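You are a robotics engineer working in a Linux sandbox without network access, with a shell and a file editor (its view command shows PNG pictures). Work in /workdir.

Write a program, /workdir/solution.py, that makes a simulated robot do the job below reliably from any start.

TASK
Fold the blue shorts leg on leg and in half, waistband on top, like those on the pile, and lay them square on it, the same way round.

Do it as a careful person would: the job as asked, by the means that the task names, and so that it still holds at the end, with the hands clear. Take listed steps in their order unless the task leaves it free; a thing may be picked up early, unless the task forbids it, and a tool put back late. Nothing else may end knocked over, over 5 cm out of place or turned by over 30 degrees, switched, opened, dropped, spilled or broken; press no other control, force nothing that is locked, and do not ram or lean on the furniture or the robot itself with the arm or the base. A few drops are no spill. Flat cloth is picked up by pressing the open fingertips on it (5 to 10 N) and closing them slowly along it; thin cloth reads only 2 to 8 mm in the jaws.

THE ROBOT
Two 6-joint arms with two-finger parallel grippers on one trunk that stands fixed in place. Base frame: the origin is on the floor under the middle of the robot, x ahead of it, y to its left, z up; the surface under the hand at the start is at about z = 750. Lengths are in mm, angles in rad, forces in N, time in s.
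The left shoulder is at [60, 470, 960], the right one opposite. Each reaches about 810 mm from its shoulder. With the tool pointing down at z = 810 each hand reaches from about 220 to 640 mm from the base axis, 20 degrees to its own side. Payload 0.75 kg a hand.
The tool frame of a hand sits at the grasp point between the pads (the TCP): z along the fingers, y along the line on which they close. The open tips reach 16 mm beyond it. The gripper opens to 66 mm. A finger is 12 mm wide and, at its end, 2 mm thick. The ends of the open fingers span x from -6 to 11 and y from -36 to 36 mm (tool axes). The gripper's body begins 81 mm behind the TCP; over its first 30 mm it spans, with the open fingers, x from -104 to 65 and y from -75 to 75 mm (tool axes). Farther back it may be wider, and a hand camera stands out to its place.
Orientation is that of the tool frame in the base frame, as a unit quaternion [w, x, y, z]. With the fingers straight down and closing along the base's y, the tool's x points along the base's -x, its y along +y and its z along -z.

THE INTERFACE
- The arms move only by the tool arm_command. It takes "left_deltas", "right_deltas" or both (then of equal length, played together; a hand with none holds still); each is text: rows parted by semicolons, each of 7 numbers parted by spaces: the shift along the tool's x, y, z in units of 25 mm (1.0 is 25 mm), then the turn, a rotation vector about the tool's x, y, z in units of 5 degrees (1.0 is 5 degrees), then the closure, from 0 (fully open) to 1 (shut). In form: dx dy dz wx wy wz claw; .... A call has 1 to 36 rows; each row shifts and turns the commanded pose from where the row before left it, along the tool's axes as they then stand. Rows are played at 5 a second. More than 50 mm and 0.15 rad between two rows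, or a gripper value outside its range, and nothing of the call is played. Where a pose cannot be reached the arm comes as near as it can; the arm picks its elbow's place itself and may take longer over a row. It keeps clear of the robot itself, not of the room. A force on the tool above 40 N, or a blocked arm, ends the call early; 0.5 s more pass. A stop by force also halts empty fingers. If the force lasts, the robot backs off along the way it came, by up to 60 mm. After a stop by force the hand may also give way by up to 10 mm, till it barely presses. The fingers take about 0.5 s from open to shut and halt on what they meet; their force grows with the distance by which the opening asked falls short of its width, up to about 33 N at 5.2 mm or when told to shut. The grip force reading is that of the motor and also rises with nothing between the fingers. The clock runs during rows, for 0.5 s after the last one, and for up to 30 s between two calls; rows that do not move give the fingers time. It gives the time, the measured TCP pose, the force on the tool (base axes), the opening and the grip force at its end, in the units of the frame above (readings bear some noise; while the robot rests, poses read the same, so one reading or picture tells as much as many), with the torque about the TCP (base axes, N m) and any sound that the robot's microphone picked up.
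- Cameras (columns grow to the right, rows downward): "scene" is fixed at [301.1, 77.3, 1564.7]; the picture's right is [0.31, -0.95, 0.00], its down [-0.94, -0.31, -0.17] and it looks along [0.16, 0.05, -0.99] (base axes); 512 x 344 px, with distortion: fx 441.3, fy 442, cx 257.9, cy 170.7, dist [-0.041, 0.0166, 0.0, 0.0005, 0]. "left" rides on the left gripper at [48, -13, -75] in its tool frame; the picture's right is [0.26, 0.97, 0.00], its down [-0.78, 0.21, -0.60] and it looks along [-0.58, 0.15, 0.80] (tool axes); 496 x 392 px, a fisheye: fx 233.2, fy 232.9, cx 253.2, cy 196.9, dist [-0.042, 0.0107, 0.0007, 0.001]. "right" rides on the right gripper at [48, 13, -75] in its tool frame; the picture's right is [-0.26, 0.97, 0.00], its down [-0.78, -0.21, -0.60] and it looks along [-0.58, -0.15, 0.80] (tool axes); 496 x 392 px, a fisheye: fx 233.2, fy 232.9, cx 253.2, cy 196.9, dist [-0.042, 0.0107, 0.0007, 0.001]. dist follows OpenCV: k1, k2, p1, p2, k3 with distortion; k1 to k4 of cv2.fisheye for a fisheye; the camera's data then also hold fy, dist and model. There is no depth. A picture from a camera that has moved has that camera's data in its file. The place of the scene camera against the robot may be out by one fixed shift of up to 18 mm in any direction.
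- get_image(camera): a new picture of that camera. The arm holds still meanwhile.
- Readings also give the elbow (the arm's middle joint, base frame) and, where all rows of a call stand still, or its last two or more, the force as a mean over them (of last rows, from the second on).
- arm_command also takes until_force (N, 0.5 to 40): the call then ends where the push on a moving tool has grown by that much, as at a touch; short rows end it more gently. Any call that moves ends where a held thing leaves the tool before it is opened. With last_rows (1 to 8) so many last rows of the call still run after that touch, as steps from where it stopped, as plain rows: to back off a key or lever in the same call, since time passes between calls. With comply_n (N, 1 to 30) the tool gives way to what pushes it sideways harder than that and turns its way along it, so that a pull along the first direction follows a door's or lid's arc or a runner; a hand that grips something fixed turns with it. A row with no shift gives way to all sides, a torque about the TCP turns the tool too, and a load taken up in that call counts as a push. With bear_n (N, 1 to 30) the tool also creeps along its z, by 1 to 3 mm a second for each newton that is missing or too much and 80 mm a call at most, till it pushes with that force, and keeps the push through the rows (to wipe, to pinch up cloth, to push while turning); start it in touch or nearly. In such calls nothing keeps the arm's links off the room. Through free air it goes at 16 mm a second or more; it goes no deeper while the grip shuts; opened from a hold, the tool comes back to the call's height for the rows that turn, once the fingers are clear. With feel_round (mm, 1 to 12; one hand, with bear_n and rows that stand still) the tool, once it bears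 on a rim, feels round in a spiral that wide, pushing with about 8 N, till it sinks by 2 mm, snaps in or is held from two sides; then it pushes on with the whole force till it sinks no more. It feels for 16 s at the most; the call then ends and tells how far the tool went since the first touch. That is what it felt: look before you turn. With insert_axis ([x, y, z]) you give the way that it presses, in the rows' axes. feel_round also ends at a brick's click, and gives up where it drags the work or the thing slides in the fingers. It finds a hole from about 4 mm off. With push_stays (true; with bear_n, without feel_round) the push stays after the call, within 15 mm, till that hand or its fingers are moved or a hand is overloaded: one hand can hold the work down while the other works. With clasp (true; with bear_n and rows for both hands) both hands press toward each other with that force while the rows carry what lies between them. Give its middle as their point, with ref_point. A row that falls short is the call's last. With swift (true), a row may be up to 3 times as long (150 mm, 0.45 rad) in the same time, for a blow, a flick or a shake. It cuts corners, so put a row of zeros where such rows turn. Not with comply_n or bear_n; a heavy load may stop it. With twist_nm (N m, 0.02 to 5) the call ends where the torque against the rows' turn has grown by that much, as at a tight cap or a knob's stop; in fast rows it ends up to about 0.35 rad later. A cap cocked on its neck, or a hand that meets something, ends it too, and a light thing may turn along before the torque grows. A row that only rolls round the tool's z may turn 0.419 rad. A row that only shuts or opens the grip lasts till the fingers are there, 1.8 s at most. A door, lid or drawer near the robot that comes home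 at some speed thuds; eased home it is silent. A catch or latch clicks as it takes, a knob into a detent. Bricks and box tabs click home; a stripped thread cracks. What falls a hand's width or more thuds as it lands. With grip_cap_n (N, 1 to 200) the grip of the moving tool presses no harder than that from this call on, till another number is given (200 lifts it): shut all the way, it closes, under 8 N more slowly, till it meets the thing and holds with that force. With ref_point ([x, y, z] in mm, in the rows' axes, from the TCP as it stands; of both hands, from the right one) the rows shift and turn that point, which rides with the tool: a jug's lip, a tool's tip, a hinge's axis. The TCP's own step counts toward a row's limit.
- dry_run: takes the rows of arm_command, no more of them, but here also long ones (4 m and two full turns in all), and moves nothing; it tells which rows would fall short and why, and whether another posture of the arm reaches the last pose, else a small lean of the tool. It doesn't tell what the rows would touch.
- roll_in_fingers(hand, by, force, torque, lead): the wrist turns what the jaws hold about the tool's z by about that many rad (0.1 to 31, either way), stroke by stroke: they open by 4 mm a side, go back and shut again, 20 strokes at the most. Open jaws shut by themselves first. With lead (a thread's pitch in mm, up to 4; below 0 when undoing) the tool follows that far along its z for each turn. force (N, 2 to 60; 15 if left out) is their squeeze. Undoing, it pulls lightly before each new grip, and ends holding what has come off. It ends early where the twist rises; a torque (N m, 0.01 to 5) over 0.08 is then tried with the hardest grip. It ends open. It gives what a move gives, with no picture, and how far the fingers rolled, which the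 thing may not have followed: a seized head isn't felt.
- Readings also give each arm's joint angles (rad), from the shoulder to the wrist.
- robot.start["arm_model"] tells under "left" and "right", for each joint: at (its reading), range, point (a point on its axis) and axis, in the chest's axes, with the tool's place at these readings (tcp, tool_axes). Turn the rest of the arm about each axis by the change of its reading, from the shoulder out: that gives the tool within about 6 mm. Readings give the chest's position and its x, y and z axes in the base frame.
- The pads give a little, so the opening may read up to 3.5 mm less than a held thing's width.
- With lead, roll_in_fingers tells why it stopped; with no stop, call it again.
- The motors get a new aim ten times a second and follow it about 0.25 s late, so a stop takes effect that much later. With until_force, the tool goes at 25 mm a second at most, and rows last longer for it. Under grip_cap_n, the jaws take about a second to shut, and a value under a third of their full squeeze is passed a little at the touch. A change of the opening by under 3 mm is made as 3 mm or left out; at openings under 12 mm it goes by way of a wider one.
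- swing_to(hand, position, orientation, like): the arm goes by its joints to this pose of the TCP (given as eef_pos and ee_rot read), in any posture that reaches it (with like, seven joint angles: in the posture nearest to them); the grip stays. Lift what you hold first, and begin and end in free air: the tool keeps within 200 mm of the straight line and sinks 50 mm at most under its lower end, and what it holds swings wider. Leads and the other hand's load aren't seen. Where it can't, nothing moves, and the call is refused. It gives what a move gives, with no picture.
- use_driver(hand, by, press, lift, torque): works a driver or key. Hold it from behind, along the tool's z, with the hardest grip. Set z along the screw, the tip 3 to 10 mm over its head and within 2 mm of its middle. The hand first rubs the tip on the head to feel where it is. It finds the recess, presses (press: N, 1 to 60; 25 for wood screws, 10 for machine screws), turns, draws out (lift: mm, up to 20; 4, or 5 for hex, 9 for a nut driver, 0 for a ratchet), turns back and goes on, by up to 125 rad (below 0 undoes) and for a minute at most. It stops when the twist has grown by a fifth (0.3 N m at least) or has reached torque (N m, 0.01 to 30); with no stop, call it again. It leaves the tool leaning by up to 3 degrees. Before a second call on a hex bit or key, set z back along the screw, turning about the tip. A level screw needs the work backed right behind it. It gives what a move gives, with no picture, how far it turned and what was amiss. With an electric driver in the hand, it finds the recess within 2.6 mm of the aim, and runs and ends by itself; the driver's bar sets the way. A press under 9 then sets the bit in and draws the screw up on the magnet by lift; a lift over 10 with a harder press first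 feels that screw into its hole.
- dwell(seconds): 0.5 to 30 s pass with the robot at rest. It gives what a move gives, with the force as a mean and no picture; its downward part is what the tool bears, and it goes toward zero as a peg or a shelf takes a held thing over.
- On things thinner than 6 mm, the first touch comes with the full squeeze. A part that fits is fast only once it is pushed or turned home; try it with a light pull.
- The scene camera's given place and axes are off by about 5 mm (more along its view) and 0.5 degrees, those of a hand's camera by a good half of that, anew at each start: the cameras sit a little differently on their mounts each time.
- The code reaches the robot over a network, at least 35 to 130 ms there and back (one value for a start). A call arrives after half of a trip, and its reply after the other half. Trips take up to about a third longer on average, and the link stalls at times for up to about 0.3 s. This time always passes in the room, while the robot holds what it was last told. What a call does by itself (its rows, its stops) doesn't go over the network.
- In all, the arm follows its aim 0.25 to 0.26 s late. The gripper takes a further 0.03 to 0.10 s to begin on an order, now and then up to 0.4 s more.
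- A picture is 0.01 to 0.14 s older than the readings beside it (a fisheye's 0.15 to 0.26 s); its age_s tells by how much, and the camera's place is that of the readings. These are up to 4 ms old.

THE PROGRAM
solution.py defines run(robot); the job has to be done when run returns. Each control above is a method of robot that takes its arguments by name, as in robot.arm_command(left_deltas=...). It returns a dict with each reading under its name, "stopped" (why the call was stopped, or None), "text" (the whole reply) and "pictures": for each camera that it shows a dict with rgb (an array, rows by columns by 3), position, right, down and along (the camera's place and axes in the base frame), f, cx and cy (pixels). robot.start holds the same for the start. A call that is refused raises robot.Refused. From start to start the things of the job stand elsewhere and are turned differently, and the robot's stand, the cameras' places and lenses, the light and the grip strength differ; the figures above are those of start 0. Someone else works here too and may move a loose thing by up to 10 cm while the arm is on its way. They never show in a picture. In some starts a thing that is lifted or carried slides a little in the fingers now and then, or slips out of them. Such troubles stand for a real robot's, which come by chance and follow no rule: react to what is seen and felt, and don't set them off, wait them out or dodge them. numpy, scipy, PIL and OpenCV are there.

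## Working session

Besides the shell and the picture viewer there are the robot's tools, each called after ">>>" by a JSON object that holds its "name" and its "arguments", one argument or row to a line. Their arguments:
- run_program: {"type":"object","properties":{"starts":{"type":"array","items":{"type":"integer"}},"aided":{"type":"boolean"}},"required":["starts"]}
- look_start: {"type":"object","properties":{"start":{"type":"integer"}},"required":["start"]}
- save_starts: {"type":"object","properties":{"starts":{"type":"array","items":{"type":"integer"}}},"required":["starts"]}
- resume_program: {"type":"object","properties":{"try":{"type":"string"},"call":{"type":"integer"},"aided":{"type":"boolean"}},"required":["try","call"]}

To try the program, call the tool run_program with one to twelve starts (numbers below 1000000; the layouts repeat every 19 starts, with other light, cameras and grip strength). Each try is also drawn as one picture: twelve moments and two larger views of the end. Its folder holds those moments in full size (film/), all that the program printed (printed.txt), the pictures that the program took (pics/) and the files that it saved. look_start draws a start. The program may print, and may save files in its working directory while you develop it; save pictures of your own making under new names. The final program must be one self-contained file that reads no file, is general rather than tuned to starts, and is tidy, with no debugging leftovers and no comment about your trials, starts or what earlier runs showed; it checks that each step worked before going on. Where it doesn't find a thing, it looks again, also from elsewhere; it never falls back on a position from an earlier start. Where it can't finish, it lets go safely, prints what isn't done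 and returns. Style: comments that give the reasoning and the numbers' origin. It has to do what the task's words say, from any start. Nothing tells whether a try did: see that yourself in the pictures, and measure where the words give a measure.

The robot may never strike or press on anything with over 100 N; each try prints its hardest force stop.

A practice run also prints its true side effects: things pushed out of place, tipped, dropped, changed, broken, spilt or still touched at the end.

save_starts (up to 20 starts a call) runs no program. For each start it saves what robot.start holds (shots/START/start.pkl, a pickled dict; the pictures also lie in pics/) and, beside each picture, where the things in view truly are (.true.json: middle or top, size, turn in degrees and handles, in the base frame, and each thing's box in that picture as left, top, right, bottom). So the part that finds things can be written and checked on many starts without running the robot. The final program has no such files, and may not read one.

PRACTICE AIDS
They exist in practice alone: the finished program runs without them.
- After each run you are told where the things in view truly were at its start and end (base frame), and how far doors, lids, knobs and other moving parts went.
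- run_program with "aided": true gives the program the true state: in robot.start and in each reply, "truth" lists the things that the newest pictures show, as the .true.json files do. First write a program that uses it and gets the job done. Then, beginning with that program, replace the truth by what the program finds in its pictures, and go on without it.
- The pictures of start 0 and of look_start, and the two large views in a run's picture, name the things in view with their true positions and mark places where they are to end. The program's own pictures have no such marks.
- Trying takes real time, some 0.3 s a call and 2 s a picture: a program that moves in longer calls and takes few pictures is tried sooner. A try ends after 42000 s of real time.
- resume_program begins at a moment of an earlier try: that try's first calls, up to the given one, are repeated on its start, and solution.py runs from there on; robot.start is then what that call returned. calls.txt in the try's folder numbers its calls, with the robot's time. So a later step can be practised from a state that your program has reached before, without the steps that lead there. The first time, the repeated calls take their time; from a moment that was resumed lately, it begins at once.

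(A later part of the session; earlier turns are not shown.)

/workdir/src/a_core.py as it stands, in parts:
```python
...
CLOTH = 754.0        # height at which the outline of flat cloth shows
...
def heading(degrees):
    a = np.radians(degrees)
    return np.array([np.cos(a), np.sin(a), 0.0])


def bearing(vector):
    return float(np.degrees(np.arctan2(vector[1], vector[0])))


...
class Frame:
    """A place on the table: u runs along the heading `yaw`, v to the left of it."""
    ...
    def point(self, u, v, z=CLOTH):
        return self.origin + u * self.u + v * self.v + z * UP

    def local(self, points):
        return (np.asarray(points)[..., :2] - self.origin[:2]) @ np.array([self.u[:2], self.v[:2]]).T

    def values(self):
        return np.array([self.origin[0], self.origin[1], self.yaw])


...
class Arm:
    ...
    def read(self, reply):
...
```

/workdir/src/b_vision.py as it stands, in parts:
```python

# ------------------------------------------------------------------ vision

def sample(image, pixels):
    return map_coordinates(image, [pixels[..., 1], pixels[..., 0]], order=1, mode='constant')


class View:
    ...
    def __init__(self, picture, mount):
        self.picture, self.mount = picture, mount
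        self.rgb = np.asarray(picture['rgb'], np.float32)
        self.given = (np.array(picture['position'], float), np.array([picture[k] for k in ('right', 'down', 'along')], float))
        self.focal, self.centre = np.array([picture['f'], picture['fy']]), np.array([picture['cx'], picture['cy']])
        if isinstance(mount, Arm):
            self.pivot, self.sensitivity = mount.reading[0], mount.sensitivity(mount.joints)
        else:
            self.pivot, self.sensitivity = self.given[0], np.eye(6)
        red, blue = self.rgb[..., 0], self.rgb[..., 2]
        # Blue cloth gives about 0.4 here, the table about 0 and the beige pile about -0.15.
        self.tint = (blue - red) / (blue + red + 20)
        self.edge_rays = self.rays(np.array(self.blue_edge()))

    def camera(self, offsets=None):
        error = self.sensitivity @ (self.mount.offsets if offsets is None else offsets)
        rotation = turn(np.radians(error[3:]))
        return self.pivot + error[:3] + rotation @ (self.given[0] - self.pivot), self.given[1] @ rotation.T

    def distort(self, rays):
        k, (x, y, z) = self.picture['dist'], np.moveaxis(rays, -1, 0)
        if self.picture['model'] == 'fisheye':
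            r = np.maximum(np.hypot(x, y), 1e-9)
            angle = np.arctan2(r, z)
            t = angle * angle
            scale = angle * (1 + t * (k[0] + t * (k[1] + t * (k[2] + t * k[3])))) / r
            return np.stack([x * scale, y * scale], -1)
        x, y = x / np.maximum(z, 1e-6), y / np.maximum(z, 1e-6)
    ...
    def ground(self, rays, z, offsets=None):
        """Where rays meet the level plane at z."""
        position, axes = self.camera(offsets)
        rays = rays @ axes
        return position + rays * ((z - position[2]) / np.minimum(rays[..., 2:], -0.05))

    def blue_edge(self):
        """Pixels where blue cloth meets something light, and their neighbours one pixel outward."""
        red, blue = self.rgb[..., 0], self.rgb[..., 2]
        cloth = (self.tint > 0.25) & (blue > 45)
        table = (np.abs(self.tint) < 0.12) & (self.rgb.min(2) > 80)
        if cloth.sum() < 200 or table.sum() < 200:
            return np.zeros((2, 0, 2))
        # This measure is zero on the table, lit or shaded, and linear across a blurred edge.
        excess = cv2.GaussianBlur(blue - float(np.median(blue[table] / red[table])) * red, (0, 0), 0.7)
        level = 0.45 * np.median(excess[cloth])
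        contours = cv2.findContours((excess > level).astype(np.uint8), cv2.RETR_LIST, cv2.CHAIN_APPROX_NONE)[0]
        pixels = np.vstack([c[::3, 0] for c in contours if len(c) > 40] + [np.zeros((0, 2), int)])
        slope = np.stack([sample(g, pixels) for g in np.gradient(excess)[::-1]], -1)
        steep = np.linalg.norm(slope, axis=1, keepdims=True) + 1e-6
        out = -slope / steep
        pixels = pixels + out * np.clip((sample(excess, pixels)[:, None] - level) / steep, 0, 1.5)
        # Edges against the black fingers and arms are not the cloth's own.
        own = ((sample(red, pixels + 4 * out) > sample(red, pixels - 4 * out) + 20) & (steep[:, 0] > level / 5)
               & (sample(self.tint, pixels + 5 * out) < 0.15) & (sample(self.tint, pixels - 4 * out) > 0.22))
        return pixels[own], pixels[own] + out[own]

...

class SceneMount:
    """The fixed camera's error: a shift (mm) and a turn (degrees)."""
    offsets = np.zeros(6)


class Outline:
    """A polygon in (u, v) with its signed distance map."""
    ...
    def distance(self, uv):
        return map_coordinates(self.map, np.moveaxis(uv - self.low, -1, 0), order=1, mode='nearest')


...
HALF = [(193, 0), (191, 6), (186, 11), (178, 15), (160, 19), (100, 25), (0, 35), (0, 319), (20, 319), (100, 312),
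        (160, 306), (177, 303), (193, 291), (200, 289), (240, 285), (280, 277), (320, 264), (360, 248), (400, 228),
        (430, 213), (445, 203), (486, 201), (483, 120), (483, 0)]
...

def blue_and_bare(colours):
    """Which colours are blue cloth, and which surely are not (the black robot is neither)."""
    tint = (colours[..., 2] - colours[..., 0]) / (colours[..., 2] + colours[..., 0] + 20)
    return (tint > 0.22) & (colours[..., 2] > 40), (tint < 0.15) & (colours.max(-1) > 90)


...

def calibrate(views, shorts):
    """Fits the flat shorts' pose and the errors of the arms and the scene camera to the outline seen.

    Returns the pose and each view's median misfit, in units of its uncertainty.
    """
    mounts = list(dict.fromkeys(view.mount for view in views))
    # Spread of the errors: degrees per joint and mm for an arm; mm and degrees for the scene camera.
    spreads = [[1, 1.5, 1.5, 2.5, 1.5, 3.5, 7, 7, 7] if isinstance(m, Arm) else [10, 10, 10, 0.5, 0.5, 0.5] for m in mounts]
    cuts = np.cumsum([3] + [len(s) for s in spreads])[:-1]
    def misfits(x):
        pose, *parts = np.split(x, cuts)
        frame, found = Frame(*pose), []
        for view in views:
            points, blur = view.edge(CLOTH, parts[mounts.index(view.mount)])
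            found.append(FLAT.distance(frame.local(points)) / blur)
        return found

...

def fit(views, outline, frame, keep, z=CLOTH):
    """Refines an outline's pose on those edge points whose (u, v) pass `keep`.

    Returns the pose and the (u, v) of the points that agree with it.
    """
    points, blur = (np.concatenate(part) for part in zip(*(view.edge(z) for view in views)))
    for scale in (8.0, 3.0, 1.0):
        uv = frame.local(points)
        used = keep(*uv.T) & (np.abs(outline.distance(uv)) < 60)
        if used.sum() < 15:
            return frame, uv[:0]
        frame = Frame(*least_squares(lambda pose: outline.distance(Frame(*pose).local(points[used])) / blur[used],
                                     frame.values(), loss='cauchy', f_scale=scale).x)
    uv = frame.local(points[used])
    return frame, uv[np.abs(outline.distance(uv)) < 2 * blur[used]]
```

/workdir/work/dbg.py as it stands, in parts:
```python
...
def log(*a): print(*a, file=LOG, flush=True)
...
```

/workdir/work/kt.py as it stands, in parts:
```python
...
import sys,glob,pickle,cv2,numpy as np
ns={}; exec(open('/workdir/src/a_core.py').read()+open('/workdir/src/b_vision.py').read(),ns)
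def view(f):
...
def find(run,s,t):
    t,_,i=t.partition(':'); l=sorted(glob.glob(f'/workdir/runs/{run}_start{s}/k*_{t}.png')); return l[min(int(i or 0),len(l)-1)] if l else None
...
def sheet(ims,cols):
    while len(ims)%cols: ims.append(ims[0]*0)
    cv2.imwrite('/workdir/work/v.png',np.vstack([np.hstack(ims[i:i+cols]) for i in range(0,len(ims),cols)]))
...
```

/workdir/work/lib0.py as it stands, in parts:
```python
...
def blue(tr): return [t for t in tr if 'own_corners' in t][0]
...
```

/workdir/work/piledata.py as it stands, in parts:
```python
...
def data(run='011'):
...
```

View /workdir/work/v2.png

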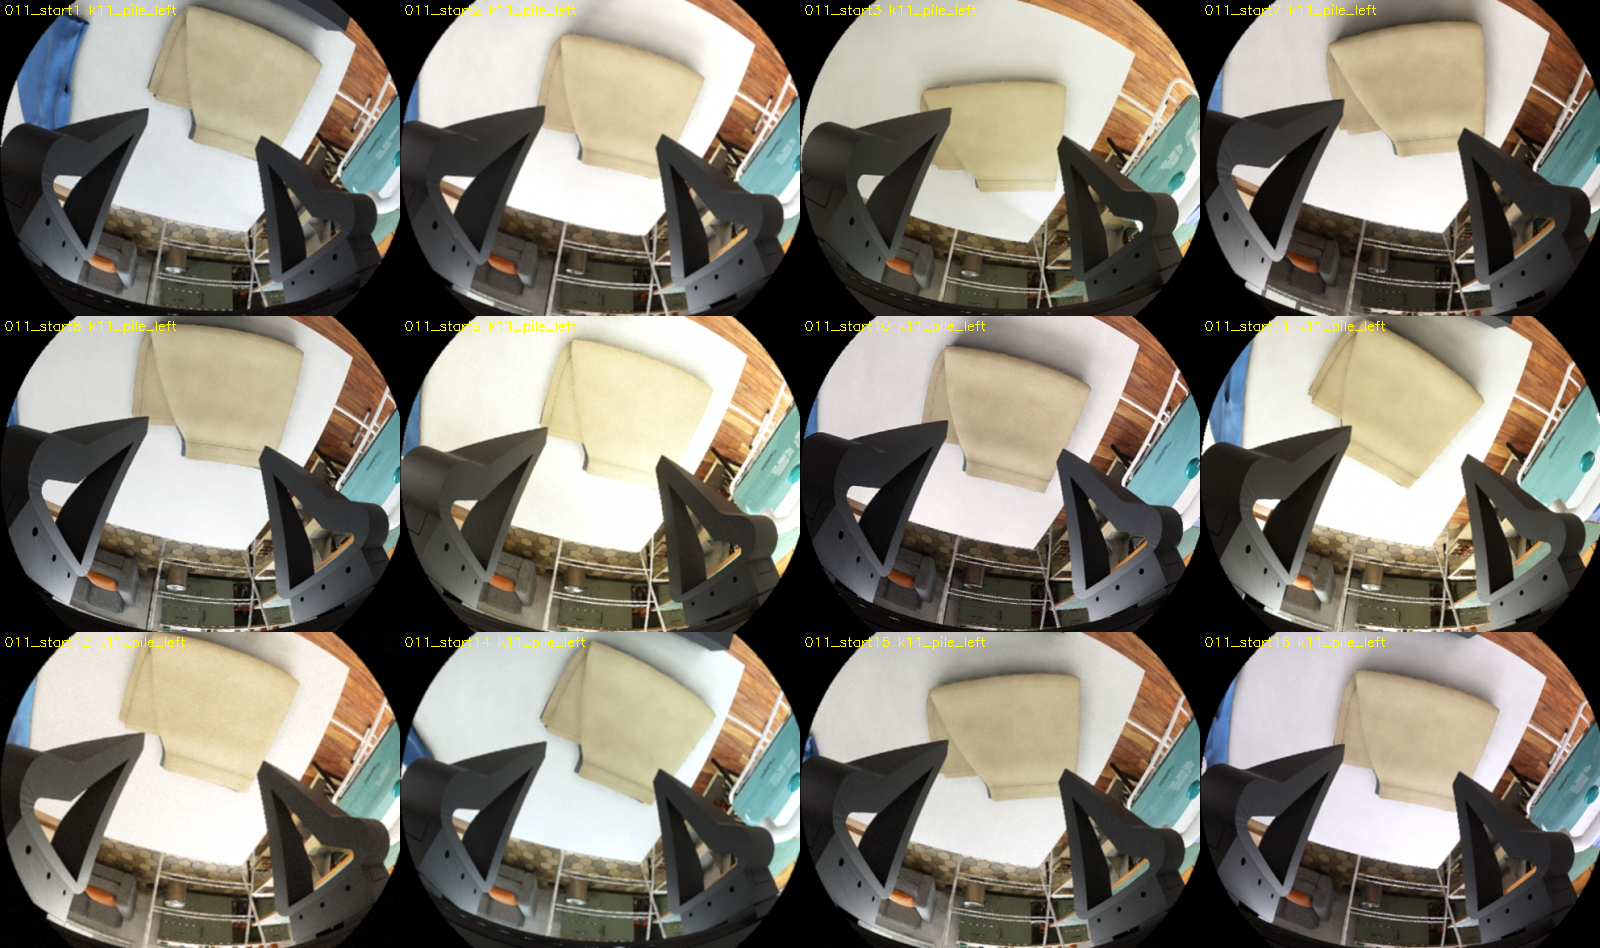

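View /workdir/work/v.png

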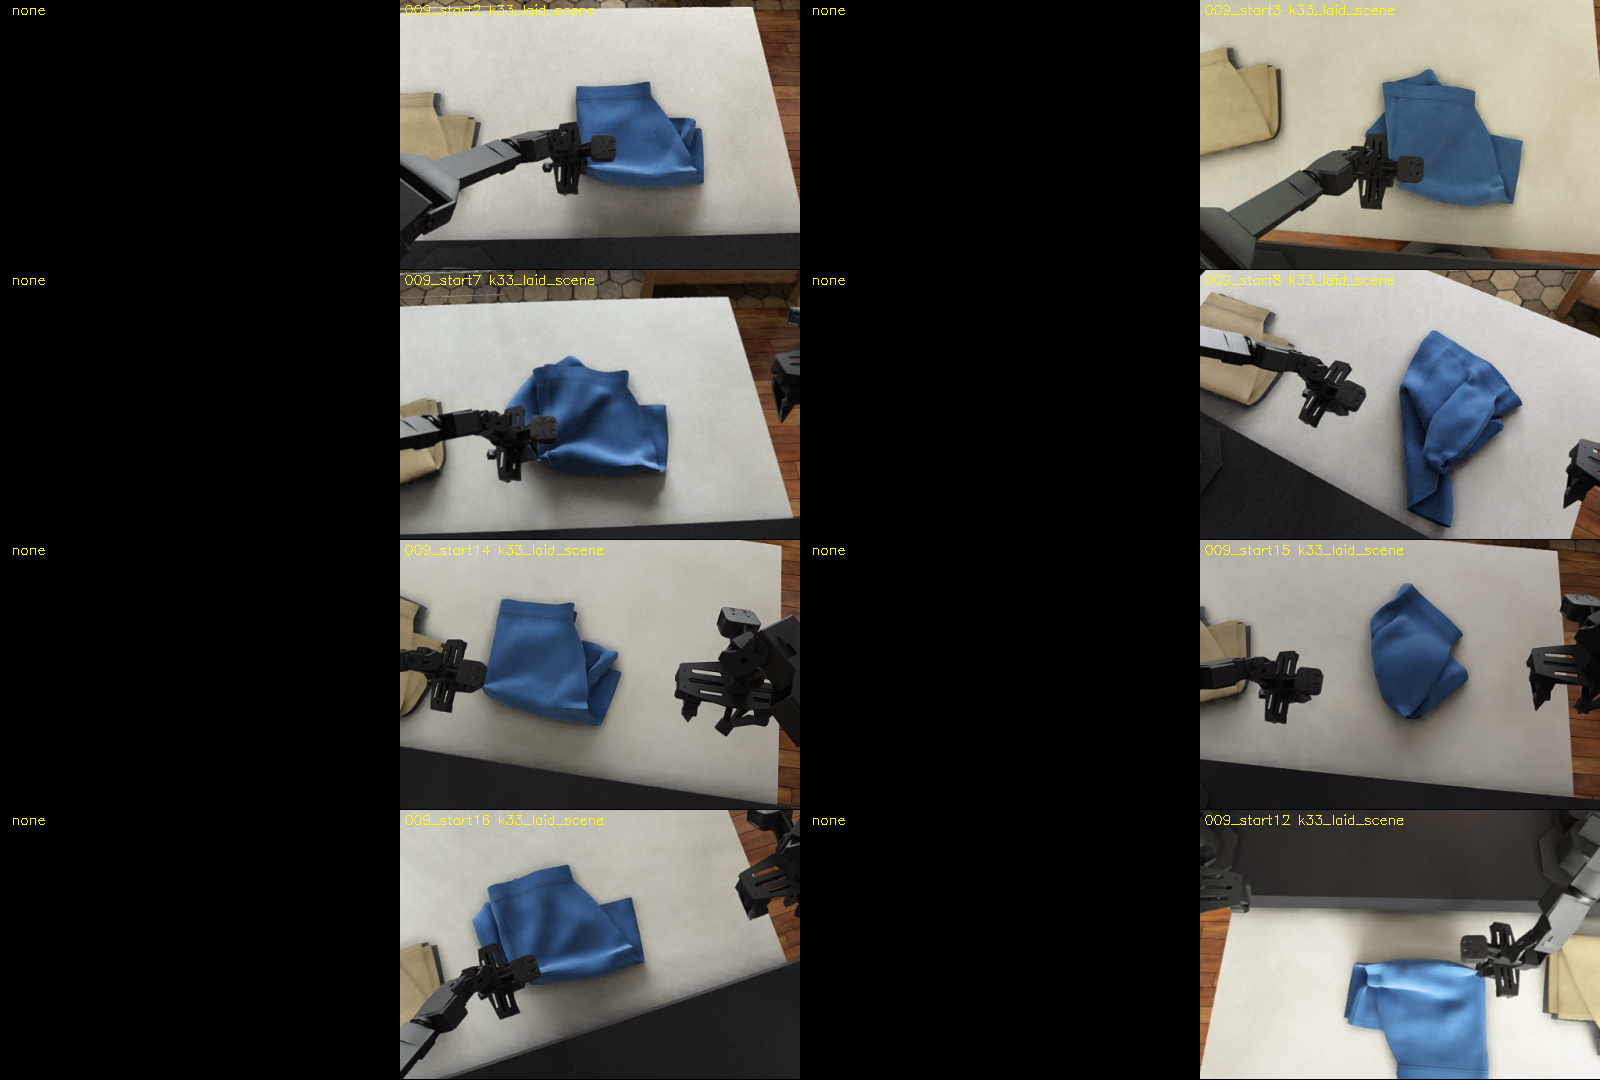

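```bash
cd /workdir && cp src/b_vision.py work/b_vision_old.py && python - <<'E'
import re
s=open('src/b_vision.py').read()
a=s.index("        red, blue = self.rgb[..., 0], self.rgb[..., 2]\n        # Blue cloth gives"); b=s.index("    def camera(")
s=s[:a]+'''        red, blue = self.rgb[..., 0], self.rgb[..., 2]
        # Against the white table, blue cloth has a tint of about 0.4, the beige pile -0.13, the floor -0.4.
        tint = (blue - red) / (blue + red + 20)
        table = (np.abs(tint) < 0.08) & (self.rgb.min(2) > 100)
        cast = float(np.median(blue[table] / red[table])) if table.any() else 1.0
        # The excess of blue is zero on the table, lit or shaded, and linear across a blurred edge.
        self.excess = cv2.GaussianBlur(blue - cast * red, (0, 0), 0.7)
        self.tint = self.excess / (cv2.GaussianBlur(blue + red, (0, 0), 0.7) + 20)
        light = self.rgb.max(2) > 90
        self.blue = (self.tint > 0.22) & (blue > 40)
        self.beige = (self.tint < -0.065) & (self.tint > -0.26) & light
        self.table = (np.abs(self.tint) < 0.05) & light
        # The black robot is neither blue nor surely something else.
        self.other = (self.tint < 0.15) & light
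        self.borders = {BLUE: self.border(self.excess, self.blue, self.other),
                        BEIGE: self.border(-self.excess, self.beige, self.table)}

'''+s[b:]
a=s.index("    def blue_edge("); b=s.index("class SceneMount")
s=s[:a]+'''    def border(self, strength, inside, outside):
        """Rays to where `inside` meets `outside`, and to their neighbours one pixel outward."""
        if inside.sum() < 200:
            return np.zeros((2, 0, 3))
        level = 0.45 * np.median(strength[inside])
        contours = cv2.findContours((strength > level).astype(np.uint8), cv2.RETR_LIST, cv2.CHAIN_APPROX_NONE)[0]
        pixels = np.vstack([c[::3, 0] for c in contours if len(c) > 40] + [np.zeros((0, 2), int)])
        slope = np.stack([sample(g, pixels) for g in np.gradient(strength)[::-1]], -1)
        steep = np.linalg.norm(slope, axis=1, keepdims=True) + 1e-6
        out = -slope / steep
        pixels = pixels + out * np.clip((sample(strength, pixels)[:, None] - level) / steep, 0, 1.5)
        own = (steep[:, 0] > level / 5) & (sample(inside, pixels - 4 * out) > 0.5) & (sample(outside, pixels + 5 * out) > 0.5)
        return self.rays(np.array([pixels[own], pixels[own] + out[own]]))

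    def edge(self, colour, z, offsets=None):
        """The edge of cloth of that colour on the plane at z, with each point's uncertainty in mm."""
        points, beside = self.ground(self.borders[colour], z, offsets)
        return points, np.hypot(1.5, np.linalg.norm(points - beside, axis=1))

    def shows(self, mask, points):
        """Which of these points lie in the mask and are not seen too flatly."""
        rays = self.camera()[0] - points
        return (sample(mask, self.pixels(points)) > 0.5) & (rays[..., 2] > 0.35 * np.linalg.norm(rays, axis=-1))

    def colours(self, points):
        """Colours seen at these points; black outside the picture."""
        pixels = self.pixels(points)
        return np.stack([sample(self.rgb[..., i], pixels) for i in range(3)], -1)


'''+s[b:]
s=s.replace("map_coordinates(image, [pixels","map_coordinates(np.asarray(image, np.float32), [pixels")
s=s.replace("# ------------------------------------------------------------------ vision\n","# ------------------------------------------------------------------ vision\n\nBLUE, BEIGE = 'blue', 'beige'\n\n")
a=s.index("\n\ndef blue_and_bare"); b=s.index("def calibrate")
s=s[:a]+'''HALVED = Outline([(u, -v) for u, v in HALF])
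# A pair on the pile, from its middle: u from the fold to the waistband, v toward the straight side.
PILE = Outline([(-136, 157), (136, 157), (133, -33), (100, -37), (64, -57), (63, -149), (0, -148), (-100, -138),
                (-128, -127), (-138, -110)])


def search(views, colours, outline, z, around, spread):
    """Coarse pose of an outline: the one, within `spread`, that agrees best with the area of these colours."""
    grid = np.stack(np.meshgrid(np.arange(100, 950, 12.0), np.arange(-650, 950, 12.0), [z]), -1).reshape(-1, 3)
    votes = np.zeros(len(grid))
    for view in views:
        cloth = np.any([getattr(view, colour) for colour in colours], axis=0)
        votes += view.shows(cloth, grid) * 1.0 - view.shows(view.other & ~cloth, grid)
    grid, votes = grid[votes != 0], np.sign(votes[votes != 0])
    best, spread = around.values(), np.array(spread, float)
    for _ in range(4):
        tries = best + np.stack(np.meshgrid(*[np.linspace(-1, 1, 7)] * 3), -1).reshape(-1, 3) * spread
        best = max(tries, key=lambda pose: votes @ (outline.distance(Frame(*pose).local(grid)) < 0))
        spread = spread / 2.5
    return Frame(*best)


'''+s[b:]
s=s.replace("view.edge(CLOTH, parts","view.edge(BLUE, CLOTH, parts")
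s=s.replace("def fit(views, outline, frame, keep, z=CLOTH):","def fit(views, colours, outline, z, frame, keep=lambda u, v: True):").replace("(view.edge(z) for view in views)","(view.edge(colour, z) for view in views for colour in colours)")
open('src/b_vision.py','w').write(s)
E
cat > work/t2.py <<'E'
from piledata import *
globals().update(ns)
ims=[]
for f,c in data():
    v=view(f); g=Frame(c[0]+60,c[1]-90,0)
    s=search([v],[BEIGE],PILE,776,g,(120,200,40)); p,uv=fit([v],[BEIGE],PILE,776,s)
    print(f[14:30],np.round(c),np.round(s.values()-c),np.round(p.values()-c,1),len(uv),len(v.borders[BEIGE][0]))
E
cd work && time python t2.py; cd .. ; python work/kt.py 009 gap_right 1 150,420,-250,250,754 3 1 2 3 7 8 9 10 11 12 14 15 16
```

```text
011_start1/k11_p [375. 459.  -2.] [2. 3. 1.] [0.8 1.6 0.1] 179 249
011_start1/k12_p [416. 353. -32.] [-1. -1. -0.] [-0.   0.7 -0.4] 155 213
011_start1/k13_p [411. 328. -26.] [-0. -1.  0.] [0.7 0.8 0. ] 155 217
011_start10/k11_ [427. 616.   0.] [-11.   3.   0.] [-9.6  2.4  0.7] 159 190
011_start10/k12_ [414. 431. -17.] [-10.  -3.  -1.] [-8.6 -1.8  0.3] 116 175
011_start10/k13_ [415. 257. -23.] [-8. -1.  1.] [-6.8 -0.7  0.8] 131 206
011_start11/k11_ [400. 443. -19.] [-3. -1.  0.] [-0.3 -0.8  0.9] 111 222
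011_start11/k12_ [408. 298. -28.] [-3.  3.  0.] [-0.7  1.3  0.8] 92 184
011_start12/k11_ [376. 527.  -2.] [-7.  3. -2.] [-2.3  1.6 -0.7] 143 269
011_start12/k12_ [394. 426. -20.] [-7. -1. -1.] [-3.5  1.4 -1.3] 105 240
011_start12/k13_ [413. 317. -23.] [-1. -1.  0.] [-0.6  0.3 -0.4] 121 216
011_start14/k11_ [396. 483. -11.] [-0. -1.  1.] [ 0.8 -1.4  0.4] 172 286
011_start14/k12_ [408. 385. -21.] [-0. -3. -1.] [ 0.6 -2.9 -0.4] 117 221
011_start14/k13_ [410. 209. -24.] [ 4. -1.  1.] [ 4.1 -0.1  0. ] 153 254
011_start15/k11_ [426. 557.  21.] [-1. -3. -1.] [ 1.6 -1.8 -0. ] 174 262
011_start15/k12_ [415. 372.  -8.] [-4. -3. -0.] [-2.5 -4.5 -0.2] 136 239
011_start15/k13_ [414. 204. -22.] [-4. -3. -1.] [-1.7 -3.  -0.1] 151 236
011_start16/k11_ [421. 560.   4.] [ 4. -1. -1.] [ 6.4  0.6 -0.7] 160 185
011_start16/k12_ [416. 412. -14.] [ 2. -3. -1.] [ 4.  -1.7 -0.8] 143 175
011_start16/k13_ [417. 303. -22.] [ 4. -3. -1.] [ 4.4 -2.2 -0.5] 163 197
011_start2/k11_p [424. 645.   2.] [-4. -1.  2.] [-4.1  1.8  0.3] 170 240
011_start2/k12_p [415. 428. -13.] [-4. -1. -1.] [-2.5 -0.4 -0.1] 128 204
011_start2/k13_p [419. 263. -22.] [-1. -1.  1.] [-1.1  0.5  0.2] 159 226
011_start3/k11_p [504. 669.  18.] [ 4. -1.  0.] [ 8.5  4.9 -0.3] 83 155
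011_start3/k12_p [458. 464. -14.] [ 2. -3.  1.] [ 2.3 -4.5  0.1] 107 191
011_start3/k13_p [417. 262. -23.] [-0. -1. -2.] [ 3.2 -1.1 -0.2] 135 206
011_start7/k11_p [403. 601.  23.] [-8.  3. -0.] [-6.9  4.1  0.7] 127 151
011_start7/k12_p [404. 450.  -9.] [-10.  -3.   0.] [-7.8 -2.3  0.8] 95 134
011_start7/k13_p [415. 295. -25.] [-6. -1.  1.] [-3.7 -0.6  0.5] 108 164
011_start8/k11_p [365. 584.   8.] [-4. -1.  1.] [-2.   2.1 -0.2] 151 231
011_start8/k12_p [388. 420. -15.] [-4.  3.  1.] [-3.2  4.3  0.2] 116 222
011_start8/k13_p [412. 246. -20.] [-1.  3.  1.] [-1.2  4.8  0.2] 102 198
011_start9/k11_p [402. 630.   1.] [-7. -1.  0.] [-1.4  1.  -0.4] 89 244
011_start9/k12_p [402. 457. -15.] [-1. -3. -0.] [-2.1 -0.5  0.1] 103 259
011_start9/k13_p [413. 298. -22.] [-0.  3. -0.] [0.8 2.4 0. ] 151 269
real	0m15.690s
user	0m15.611s
sys	0m0.156s
Traceback (most recent call last):
  File "/workdir/work/kt.py", line 24, in <module>
    if not f: ims.append(ims[0]*0); continue
                         ~~~^^^
IndexError: list index out of range
```

View /workdir/work/v.png

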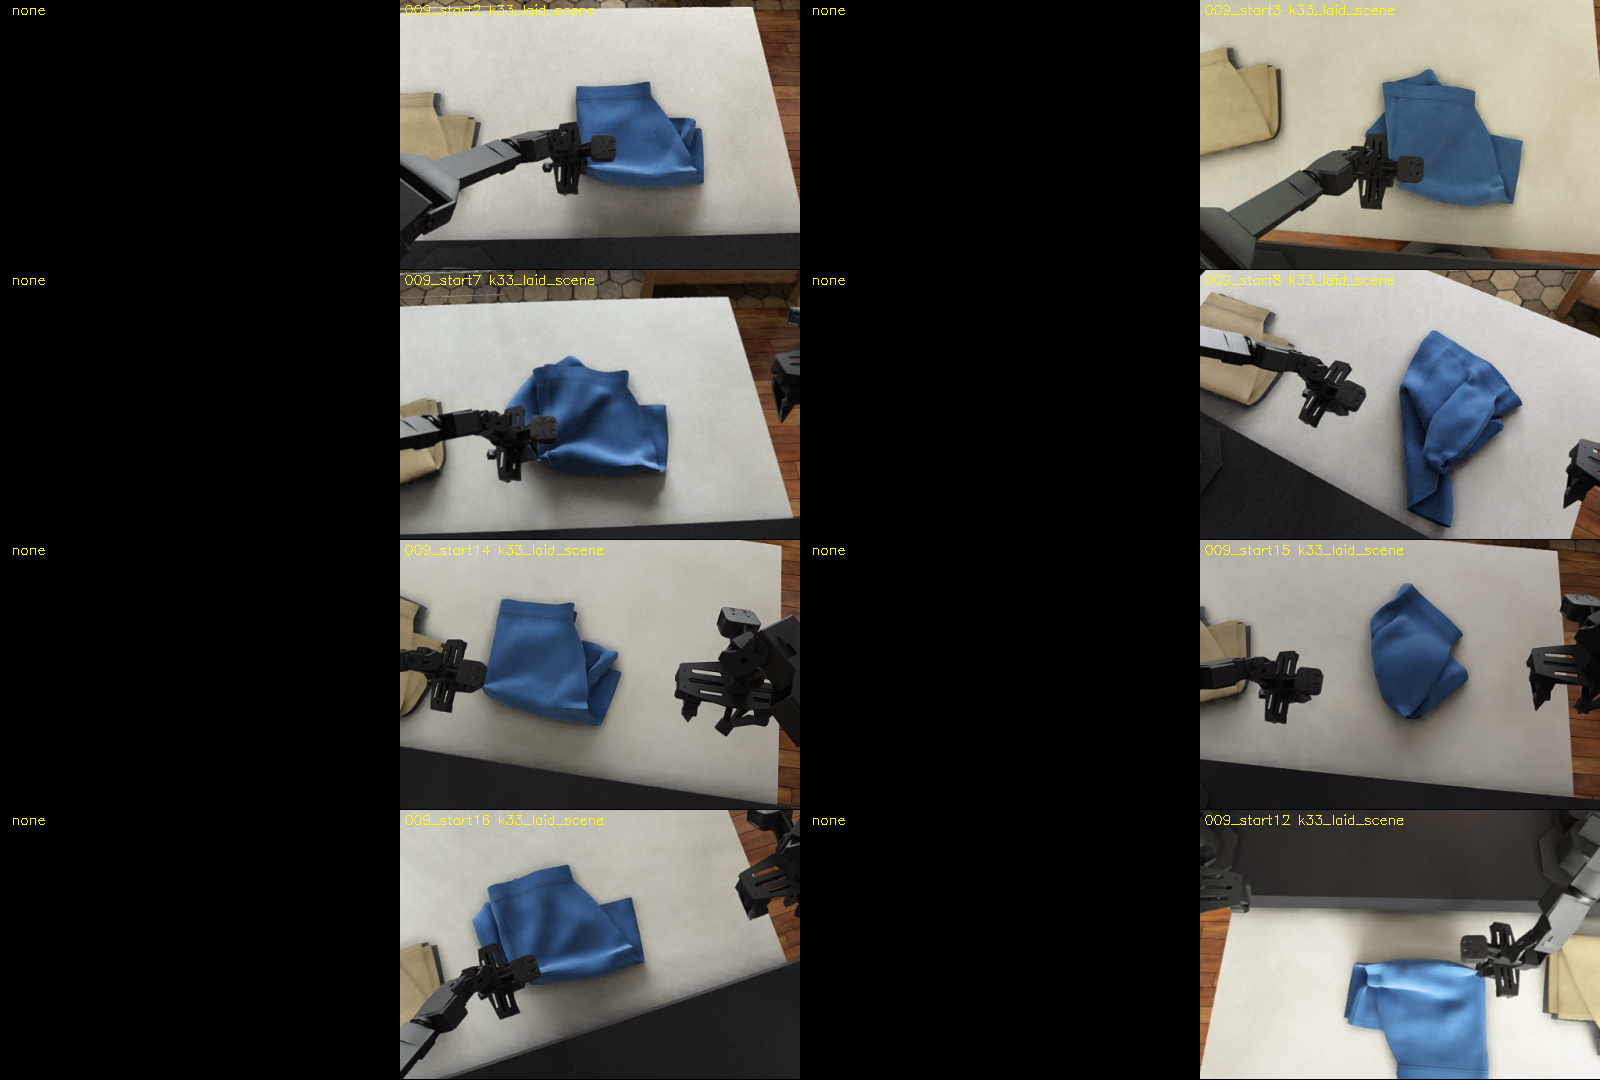

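```bash
cd /workdir && ls runs/009_start2/k*.png | xargs -n1 basename | tr '\n' ' '; cat > work/t3.py <<'E'
from kt import *
import re
globals().update(ns)
ims=[]
for s in (1,2,3,7,8,9,10,11,12,14,15,16):
    t=open(f'/workdir/runs/011_start{s}/log.txt').read(); F=Frame(*map(float,re.search(r'shorts \[(.*?)\]',t).group(1).split()))
    v=view(find('011',s,'gap_left'))
    U,V=np.meshgrid(np.arange(230,-50,-1.),np.arange(130,-130,-1.),indexing='ij')
    im=np.ascontiguousarray(v.colours(F.origin+U[...,None]*F.u+V[...,None]*F.v+[0,0,754]).astype('u1')[...,::-1])
    for p in F.local(v.edge(BLUE,754)[0]): cv2.circle(im,(int(130-p[1]),int(230-p[0])),1,(0,0,255),-1)
    cv2.drawMarker(im,(130,180),(0,255,0)); cv2.putText(im,str(s),(3,14),0,0.5,(0,255,255)); ims.append(im)
sheet(ims,6)
E
cd work && python t3.py
```

```text
k01_gap_scene.png k02_gap_right.png k03_overH_right.png k04_H_right.png k05_H_scene.png k06_dragged_scene.png k07_W_left.png k08_W_scene.png k09_lift_scene.png k10_lift_right.png k11_top_scene.png k12_top_left.png k13_top_right.png k14_mid_scene.png k15_down_scene.png k16_folded_scene.png k17_piece_left.png k18_piece_right.png k19_overP_scene.png k20_overP_left.png k21_overP_right.png k22_gripped_scene.png k23_gripped_left.png k24_gripped_right.png k25_lift2_scene.png k26_lift2_left.png k27_lift2_right.png k28_top2_scene.png k29_top2_left.png k30_top2_right.png k31_mid2_scene.png k32_down2_scene.png k33_laid_scene.png k34_laid_right.png k35_drag_scene.png k36_drag_scene.png k37_drag_scene.png k38_end_left.png k39_end_scene.png 
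```

View /workdir/work/v.png

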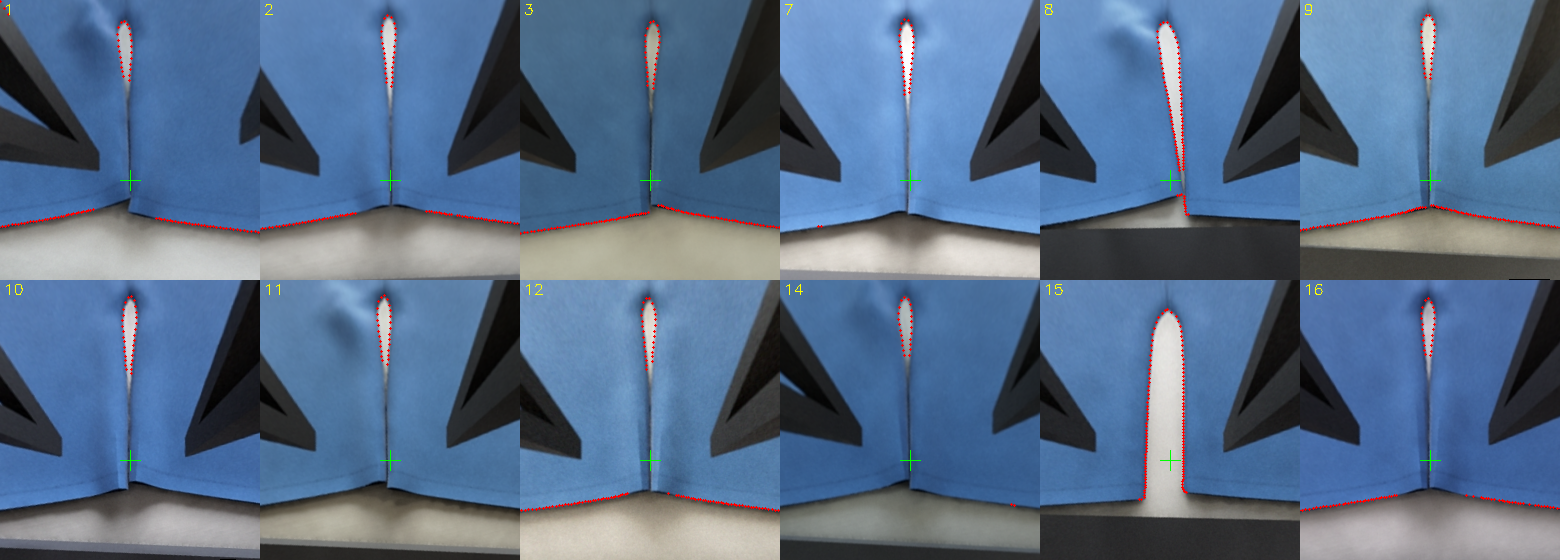

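```bash
cd /workdir && cat > work/t4.py <<'E'
from kt import *
globals().update(ns)
G=np.array([-12.,12]); RHO=125
SIDES={'left':((-110,157),(110,157)),'right':((40,-149),(-110,-133))}
def arc(pile,side,share,slant,length):
    a,b=np.array(SIDES[side],float); d=heading(bearing(b-a)-90+slant)[:2]; r=a+(b-a)*share-G
    th=(r[0]*d[1]-r[1]*d[0])/RHO**2*length
    g=pile.point(*G)+length*np.sinc(th/2/np.pi)*heading(pile.yaw+bearing(d)+np.degrees(th)/2)
    return Frame(*(g-Frame(0,0,pile.yaw+np.degrees(th)).point(*G))[:2],pile.yaw+np.degrees(th))
def plan(pile,goal,side,w):
    r=least_squares(lambda x:(arc(pile,side,*x).values()-goal.values())*w,[0.5,0,200],bounds=([0.05,-22,0],[0.95,22,600]),x_scale=[0.1,5,30]); return r.x,arc(pile,side,*r.x)
homes=[(375,459,-2),(427,616,0),(400,443,-19),(376,527,-2),(396,483,-11),(426,557,21),(421,560,4),(424,645,2),(504,669,18),(403,601,23),(365,584,8),(402,630,1),(365,443,23),(365,690,23),(365,690,-19),(504,443,23),(504,443,-19),(504,690,-19)]
for h in homes:
    o=[]
    for g in [(410,250,-25),(385,200,-10),(372,185,-5)]:
        x,p=plan(Frame(*h),Frame(*g),'left',[1,1,4]); y,q=plan(p,Frame(*h),'right',[1,1,1.7]); o.append(f'{(p.values()-g).round()} {(q.values()-h).round()} b={x[1]:.0f},{y[1]:.0f}'.ljust(48))
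    print(h,*o)
E
cd work && python t4.py
```

```text
(375, 459, -2) [-8. -1.  1.] [59.  2. -0.] b=22,12              [0. 0. 0.] [-0.  0.  0.] b=9,15                  [-0. -0. -0.] [-0.  0.  0.] b=3,9               
(427, 616, 0) [ 0. -0.  0.] [7. 1. 3.] b=11,14                 [-0. -0.  0.] [0. 0. 0.] b=-0,6                  [0. 0. 0.] [ 0.  0. -0.] b=-5,1                 
(400, 443, -19) [-9. -0.  1.] [29. -4. -2.] b=22,20              [-0.  0. -0.] [-0. -0.  0.] b=10,17              [ 0.  0. -0.] [ 0.  0. -0.] b=5,11              
(376, 527, -2) [-0. -0.  0.] [59.  9. 13.] b=22,10              [ 0.  0. -0.] [ 0. -0.  0.] b=8,14               [-0. -0. -0.] [-0.  0.  0.] b=3,9               
(396, 483, -11) [-1. -0.  0.] [48. -1.  3.] b=22,15              [-0.  0. -0.] [ 0. -0.  0.] b=8,14               [-0. -0. -0.] [ 0.  0. -0.] b=3,9               
(426, 557, 21) [-0.  0. -0.] [0. 0. 0.] b=1,7                   [-0. -0. -0.] [-0.  0.  0.] b=-11,-5             [ 0. -0.  0.] [ 0.  0. -0.] b=-16,-10           
(421, 560, 4) [-0.  0.  0.] [13.  2.  4.] b=10,12              [0. 0. 0.] [ 0. -0.  0.] b=-2,4                  [ 0. -0. -0.] [-0.  0.  0.] b=-7,-1             
(424, 645, 2) [ 0. -0.  0.] [5. 0. 3.] b=10,15                 [ 0.  0. -0.] [-0. -0.  0.] b=-1,5               [ 0. -0.  0.] [-0.  0.  0.] b=-5,1              
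(504, 669, 18) [ 0. -0. -0.] [ 0.  0. -0.] b=-8,-2              [-0. -0.  0.] [-0.  0.  0.] b=-18,-12            [ 0. -0.  0.] [-0.  0.  0.] b=-21,-15           
(403, 601, 23) [-0. -0.  0.] [5. 1. 2.] b=4,8                   [-0.  0.  0.] [ 0.  0. -0.] b=-8,-2              [ 0. -0. -0.] [-0.  0.  0.] b=-13,-7            
(365, 584, 8) [-0. -0.  0.] [43. 12. 18.] b=18,8               [-0.  0. -0.] [-0. -0.  0.] b=5,11               [-0.  0. -0.] [-0.  0.  0.] b=-0,6              
(402, 630, 1) [ 0. -0. -0.] [19.  3. 10.] b=14,13              [0. 0. 0.] [-0. -0.  0.] b=3,9                   [0. 0. 0.] [ 0.  0. -0.] b=-2,4                 
(365, 443, 23) [-0. -0.  0.] [81. 21. -0.] b=18,-0              [0. 0. 0.] [0. 0. 0.] b=-0,6                     [ 0. -0. -0.] [ 0. -0.  0.] b=-6,-0             
(365, 690, 23) [0. 0. 0.] [8. 3. 6.] b=8,10                     [0. 0. 0.] [ 0.  0. -0.] b=-3,3                  [ 0.  0. -0.] [ 0. -0. -0.] b=-8,-2             
(365, 690, -19) [-23.  -1.   6.] [21.  1. 15.] b=22,18           [-0.  0.  0.] [1. 0. 1.] b=17,22                 [-0.  0. -0.] [-0.  0.  0.] b=12,18             
(504, 443, 23) [ 16. -13.  -1.] [ 0. -0. -0.] b=-18,-12         [ 32. -10.  -5.] [-0.  0.  0.] b=-22,-16         [ 45. -14.  -8.] [0. 0. 0.] b=-22,-16           
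(504, 443, -19) [-0. -0.  0.] [ 0. -0.  0.] b=-4,2               [ 0. -0.  0.] [ 0. -0. -0.] b=-12,-6             [ 0. -0.  0.] [0. 0. 0.] b=-15,-9               
(504, 690, -19) [-0.  0. -0.] [-0.  0.  0.] b=10,16              [-0. -0. -0.] [ 0. -0. -0.] b=1,7                [ 0. -0.  0.] [-0.  0.  0.] b=-3,3              
```

```bash
cd /workdir && for d in runs/009_start* runs/011_start*; do echo $d $(grep -E "^(top|lift2|top2) " $d/log.txt | sed -E 's/^(\w+) t=[0-9.]+ (.) .*gap=([0-9.]+) sq=([0-9]+).*/\1\2 \3\/\4/' | tr '\n' ' '); done; cat shots/2/pics/000_scene.true.json | head -c 1500
```

```text
runs/009_start1
runs/009_start10 topl 4.4/27 topr 3.7/32 lift2l 5.5/29 lift2r 3.7/33 top2l 5.5/28 top2r 3.7/32
runs/009_start11 topl 6.5/4 topr 4.1/23 lift2l 2.2/23 lift2r 4.8/20 top2l 2.2/22 top2r 4.6/20
runs/009_start12 topl 7.2/7 topr 3.6/25 lift2l 6.8/12 lift2r 6.8/7 top2l 6.8/12 top2r 6.8/6
runs/009_start14 topl 6.3/4 topr 5.2/22 lift2l 3.5/20 lift2r 4.9/17 top2l 3.5/20 top2r 4.9/17
runs/009_start15 topl 4.2/29 topr 5.0/17 lift2l 0.0/22 lift2r 5.9/5 top2l 0.0/23 top2r 5.9/5
runs/009_start16 topl 7.5/6 topr 3.6/24 lift2l 6.4/17 lift2r 3.9/27 top2l 6.2/16 top2r 3.8/26
runs/009_start2 topl 4.4/33 topr 3.4/33 lift2l 7.1/26 lift2r 4.4/33 top2l 6.9/25 top2r 4.2/33
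runs/009_start3 topl 7.7/4 topr 6.6/5 lift2l 5.3/4 lift2r 3.7/20 top2l 5.3/4 top2r 3.7/19
runs/009_start7 topl 4.3/28 topr 4.0/29 lift2l 2.2/25 lift2r 4.3/28 top2l 2.2/25 top2r 4.0/29
runs/009_start8 topl 7.9/3 topr 4.1/28 lift2l 0.0/21 lift2r 3.7/29 top2l 0.0/22 top2r 3.7/29
runs/009_start9
runs/011_start1 topl 3.8/22 topr 5.7/17 lift2l 0.0/18 lift2r 4.9/22 top2l 0.0/18 top2r 4.9/23
runs/011_start10 topl 3.7/32 topr 4.4/32 lift2l 0.0/26 lift2r 0.0/25 top2l 0.0/25 top2r 0.0/26
runs/011_start11 topl 4.4/15 topr 6.0/18 lift2l 0.0/18 lift2r 0.0/16 top2l 0.0/17 top2r 0.0/15
runs/011_start12 topl 3.6/25 topr 6.5/15 lift2l 0.0/20 lift2r 2.9/25 top2l 0.0/20 top2r 2.9/26
runs/011_start14 topl 0.0/18 topr 4.9/22 lift2l 0.0/17 lift2r 4.2/24 top2l 0.0/17 top2r 4.2/23
runs/011_start15 topl 0.0/0 topr 7.6/4 lift2l 0.0/23 lift2r 3.6/23 top2l 0.0/22 top2r 3.6/22
runs/011_start16 topl 3.9/32 topr 4.4/33 lift2l 3.0/32 lift2r 0.0/25 top2l 3.0/33 top2r 0.0/25
runs/011_start2 topl 3.6/27 topr 4.4/32 lift2l 2.1/20 lift2r 0.0/23 top2l 2.1/20 top2r 0.0/23
runs/011_start3 topl 3.6/29 topr 0.9/0 lift2l 6.1/14 lift2r 0.0/22 top2l 5.3/30 top2r 0.0/22
runs/011_start7 topl 4.0/29 topr 4.7/26 lift2l 2.2/29 lift2r 0.0/21 top2l 1.9/28 top2r 0.0/21
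runs/011_start8 topl 3.2/23 topr 4.7/25 lift2l 3.1/23 lift2r 4.0/29 top2l 3.1/23 top2r 3.9/29
runs/011_start9 topl 4.0/32 topr 6.4/18 lift2l 0.0/26 lift2r 1.8/30 top2l 0.0/25 top2r 1.8/30
{"time_s": 0.0, "things": [{"name": "blue shorts", "centre": [462.0, 64.0, 753.0], "corners": [[233.0, 388.0, 756.0], [215.0, -246.0, 756.0], [698.0, -137.0, 760.0], [709.0, 256.0, 757.0]], "top_z": 767.0, "own_corners": [[215.0, -246.0, 756.0], [233.0, 388.0, 756.0], [709.0, 256.0, 757.0], [698.0, -137.0, 760.0]], "lies_open": 1.0, "neck": [704.0, 57.0, 753.0], "box": [142, 57, 493, 282]}, {"name": "folded beige shorts", "centre": [424.0, 645.0, 774.0], "size": [317.0, 278.0, 16.0], "yaw": -88.0, "tilt": 0, "foot_top_z": [766.0, 782.0], "box": [-3, 121, 97, 250]}, {"name": "folded grey shorts", "centre": [417.0, 631.0, 758.0], "size": [317.0, 278.0, 16.0], "yaw": -91.0, "tilt": 0, "foot_top_z": [747.0, 768.0], "box": [42, 121, 104, 248]}]}
```

```bash
cd /workdir && python work/kt.py 009 folded_scene 1.6 100,780,-250,370,760 4 1 2 3 7 8 9 10 11 12 14 15 16
```

```text
Traceback (most recent call last):
  File "/workdir/work/kt.py", line 24, in <module>
    if not f: ims.append(ims[0]*0); continue
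                         ~~~^^^
IndexError: list index out of range
```

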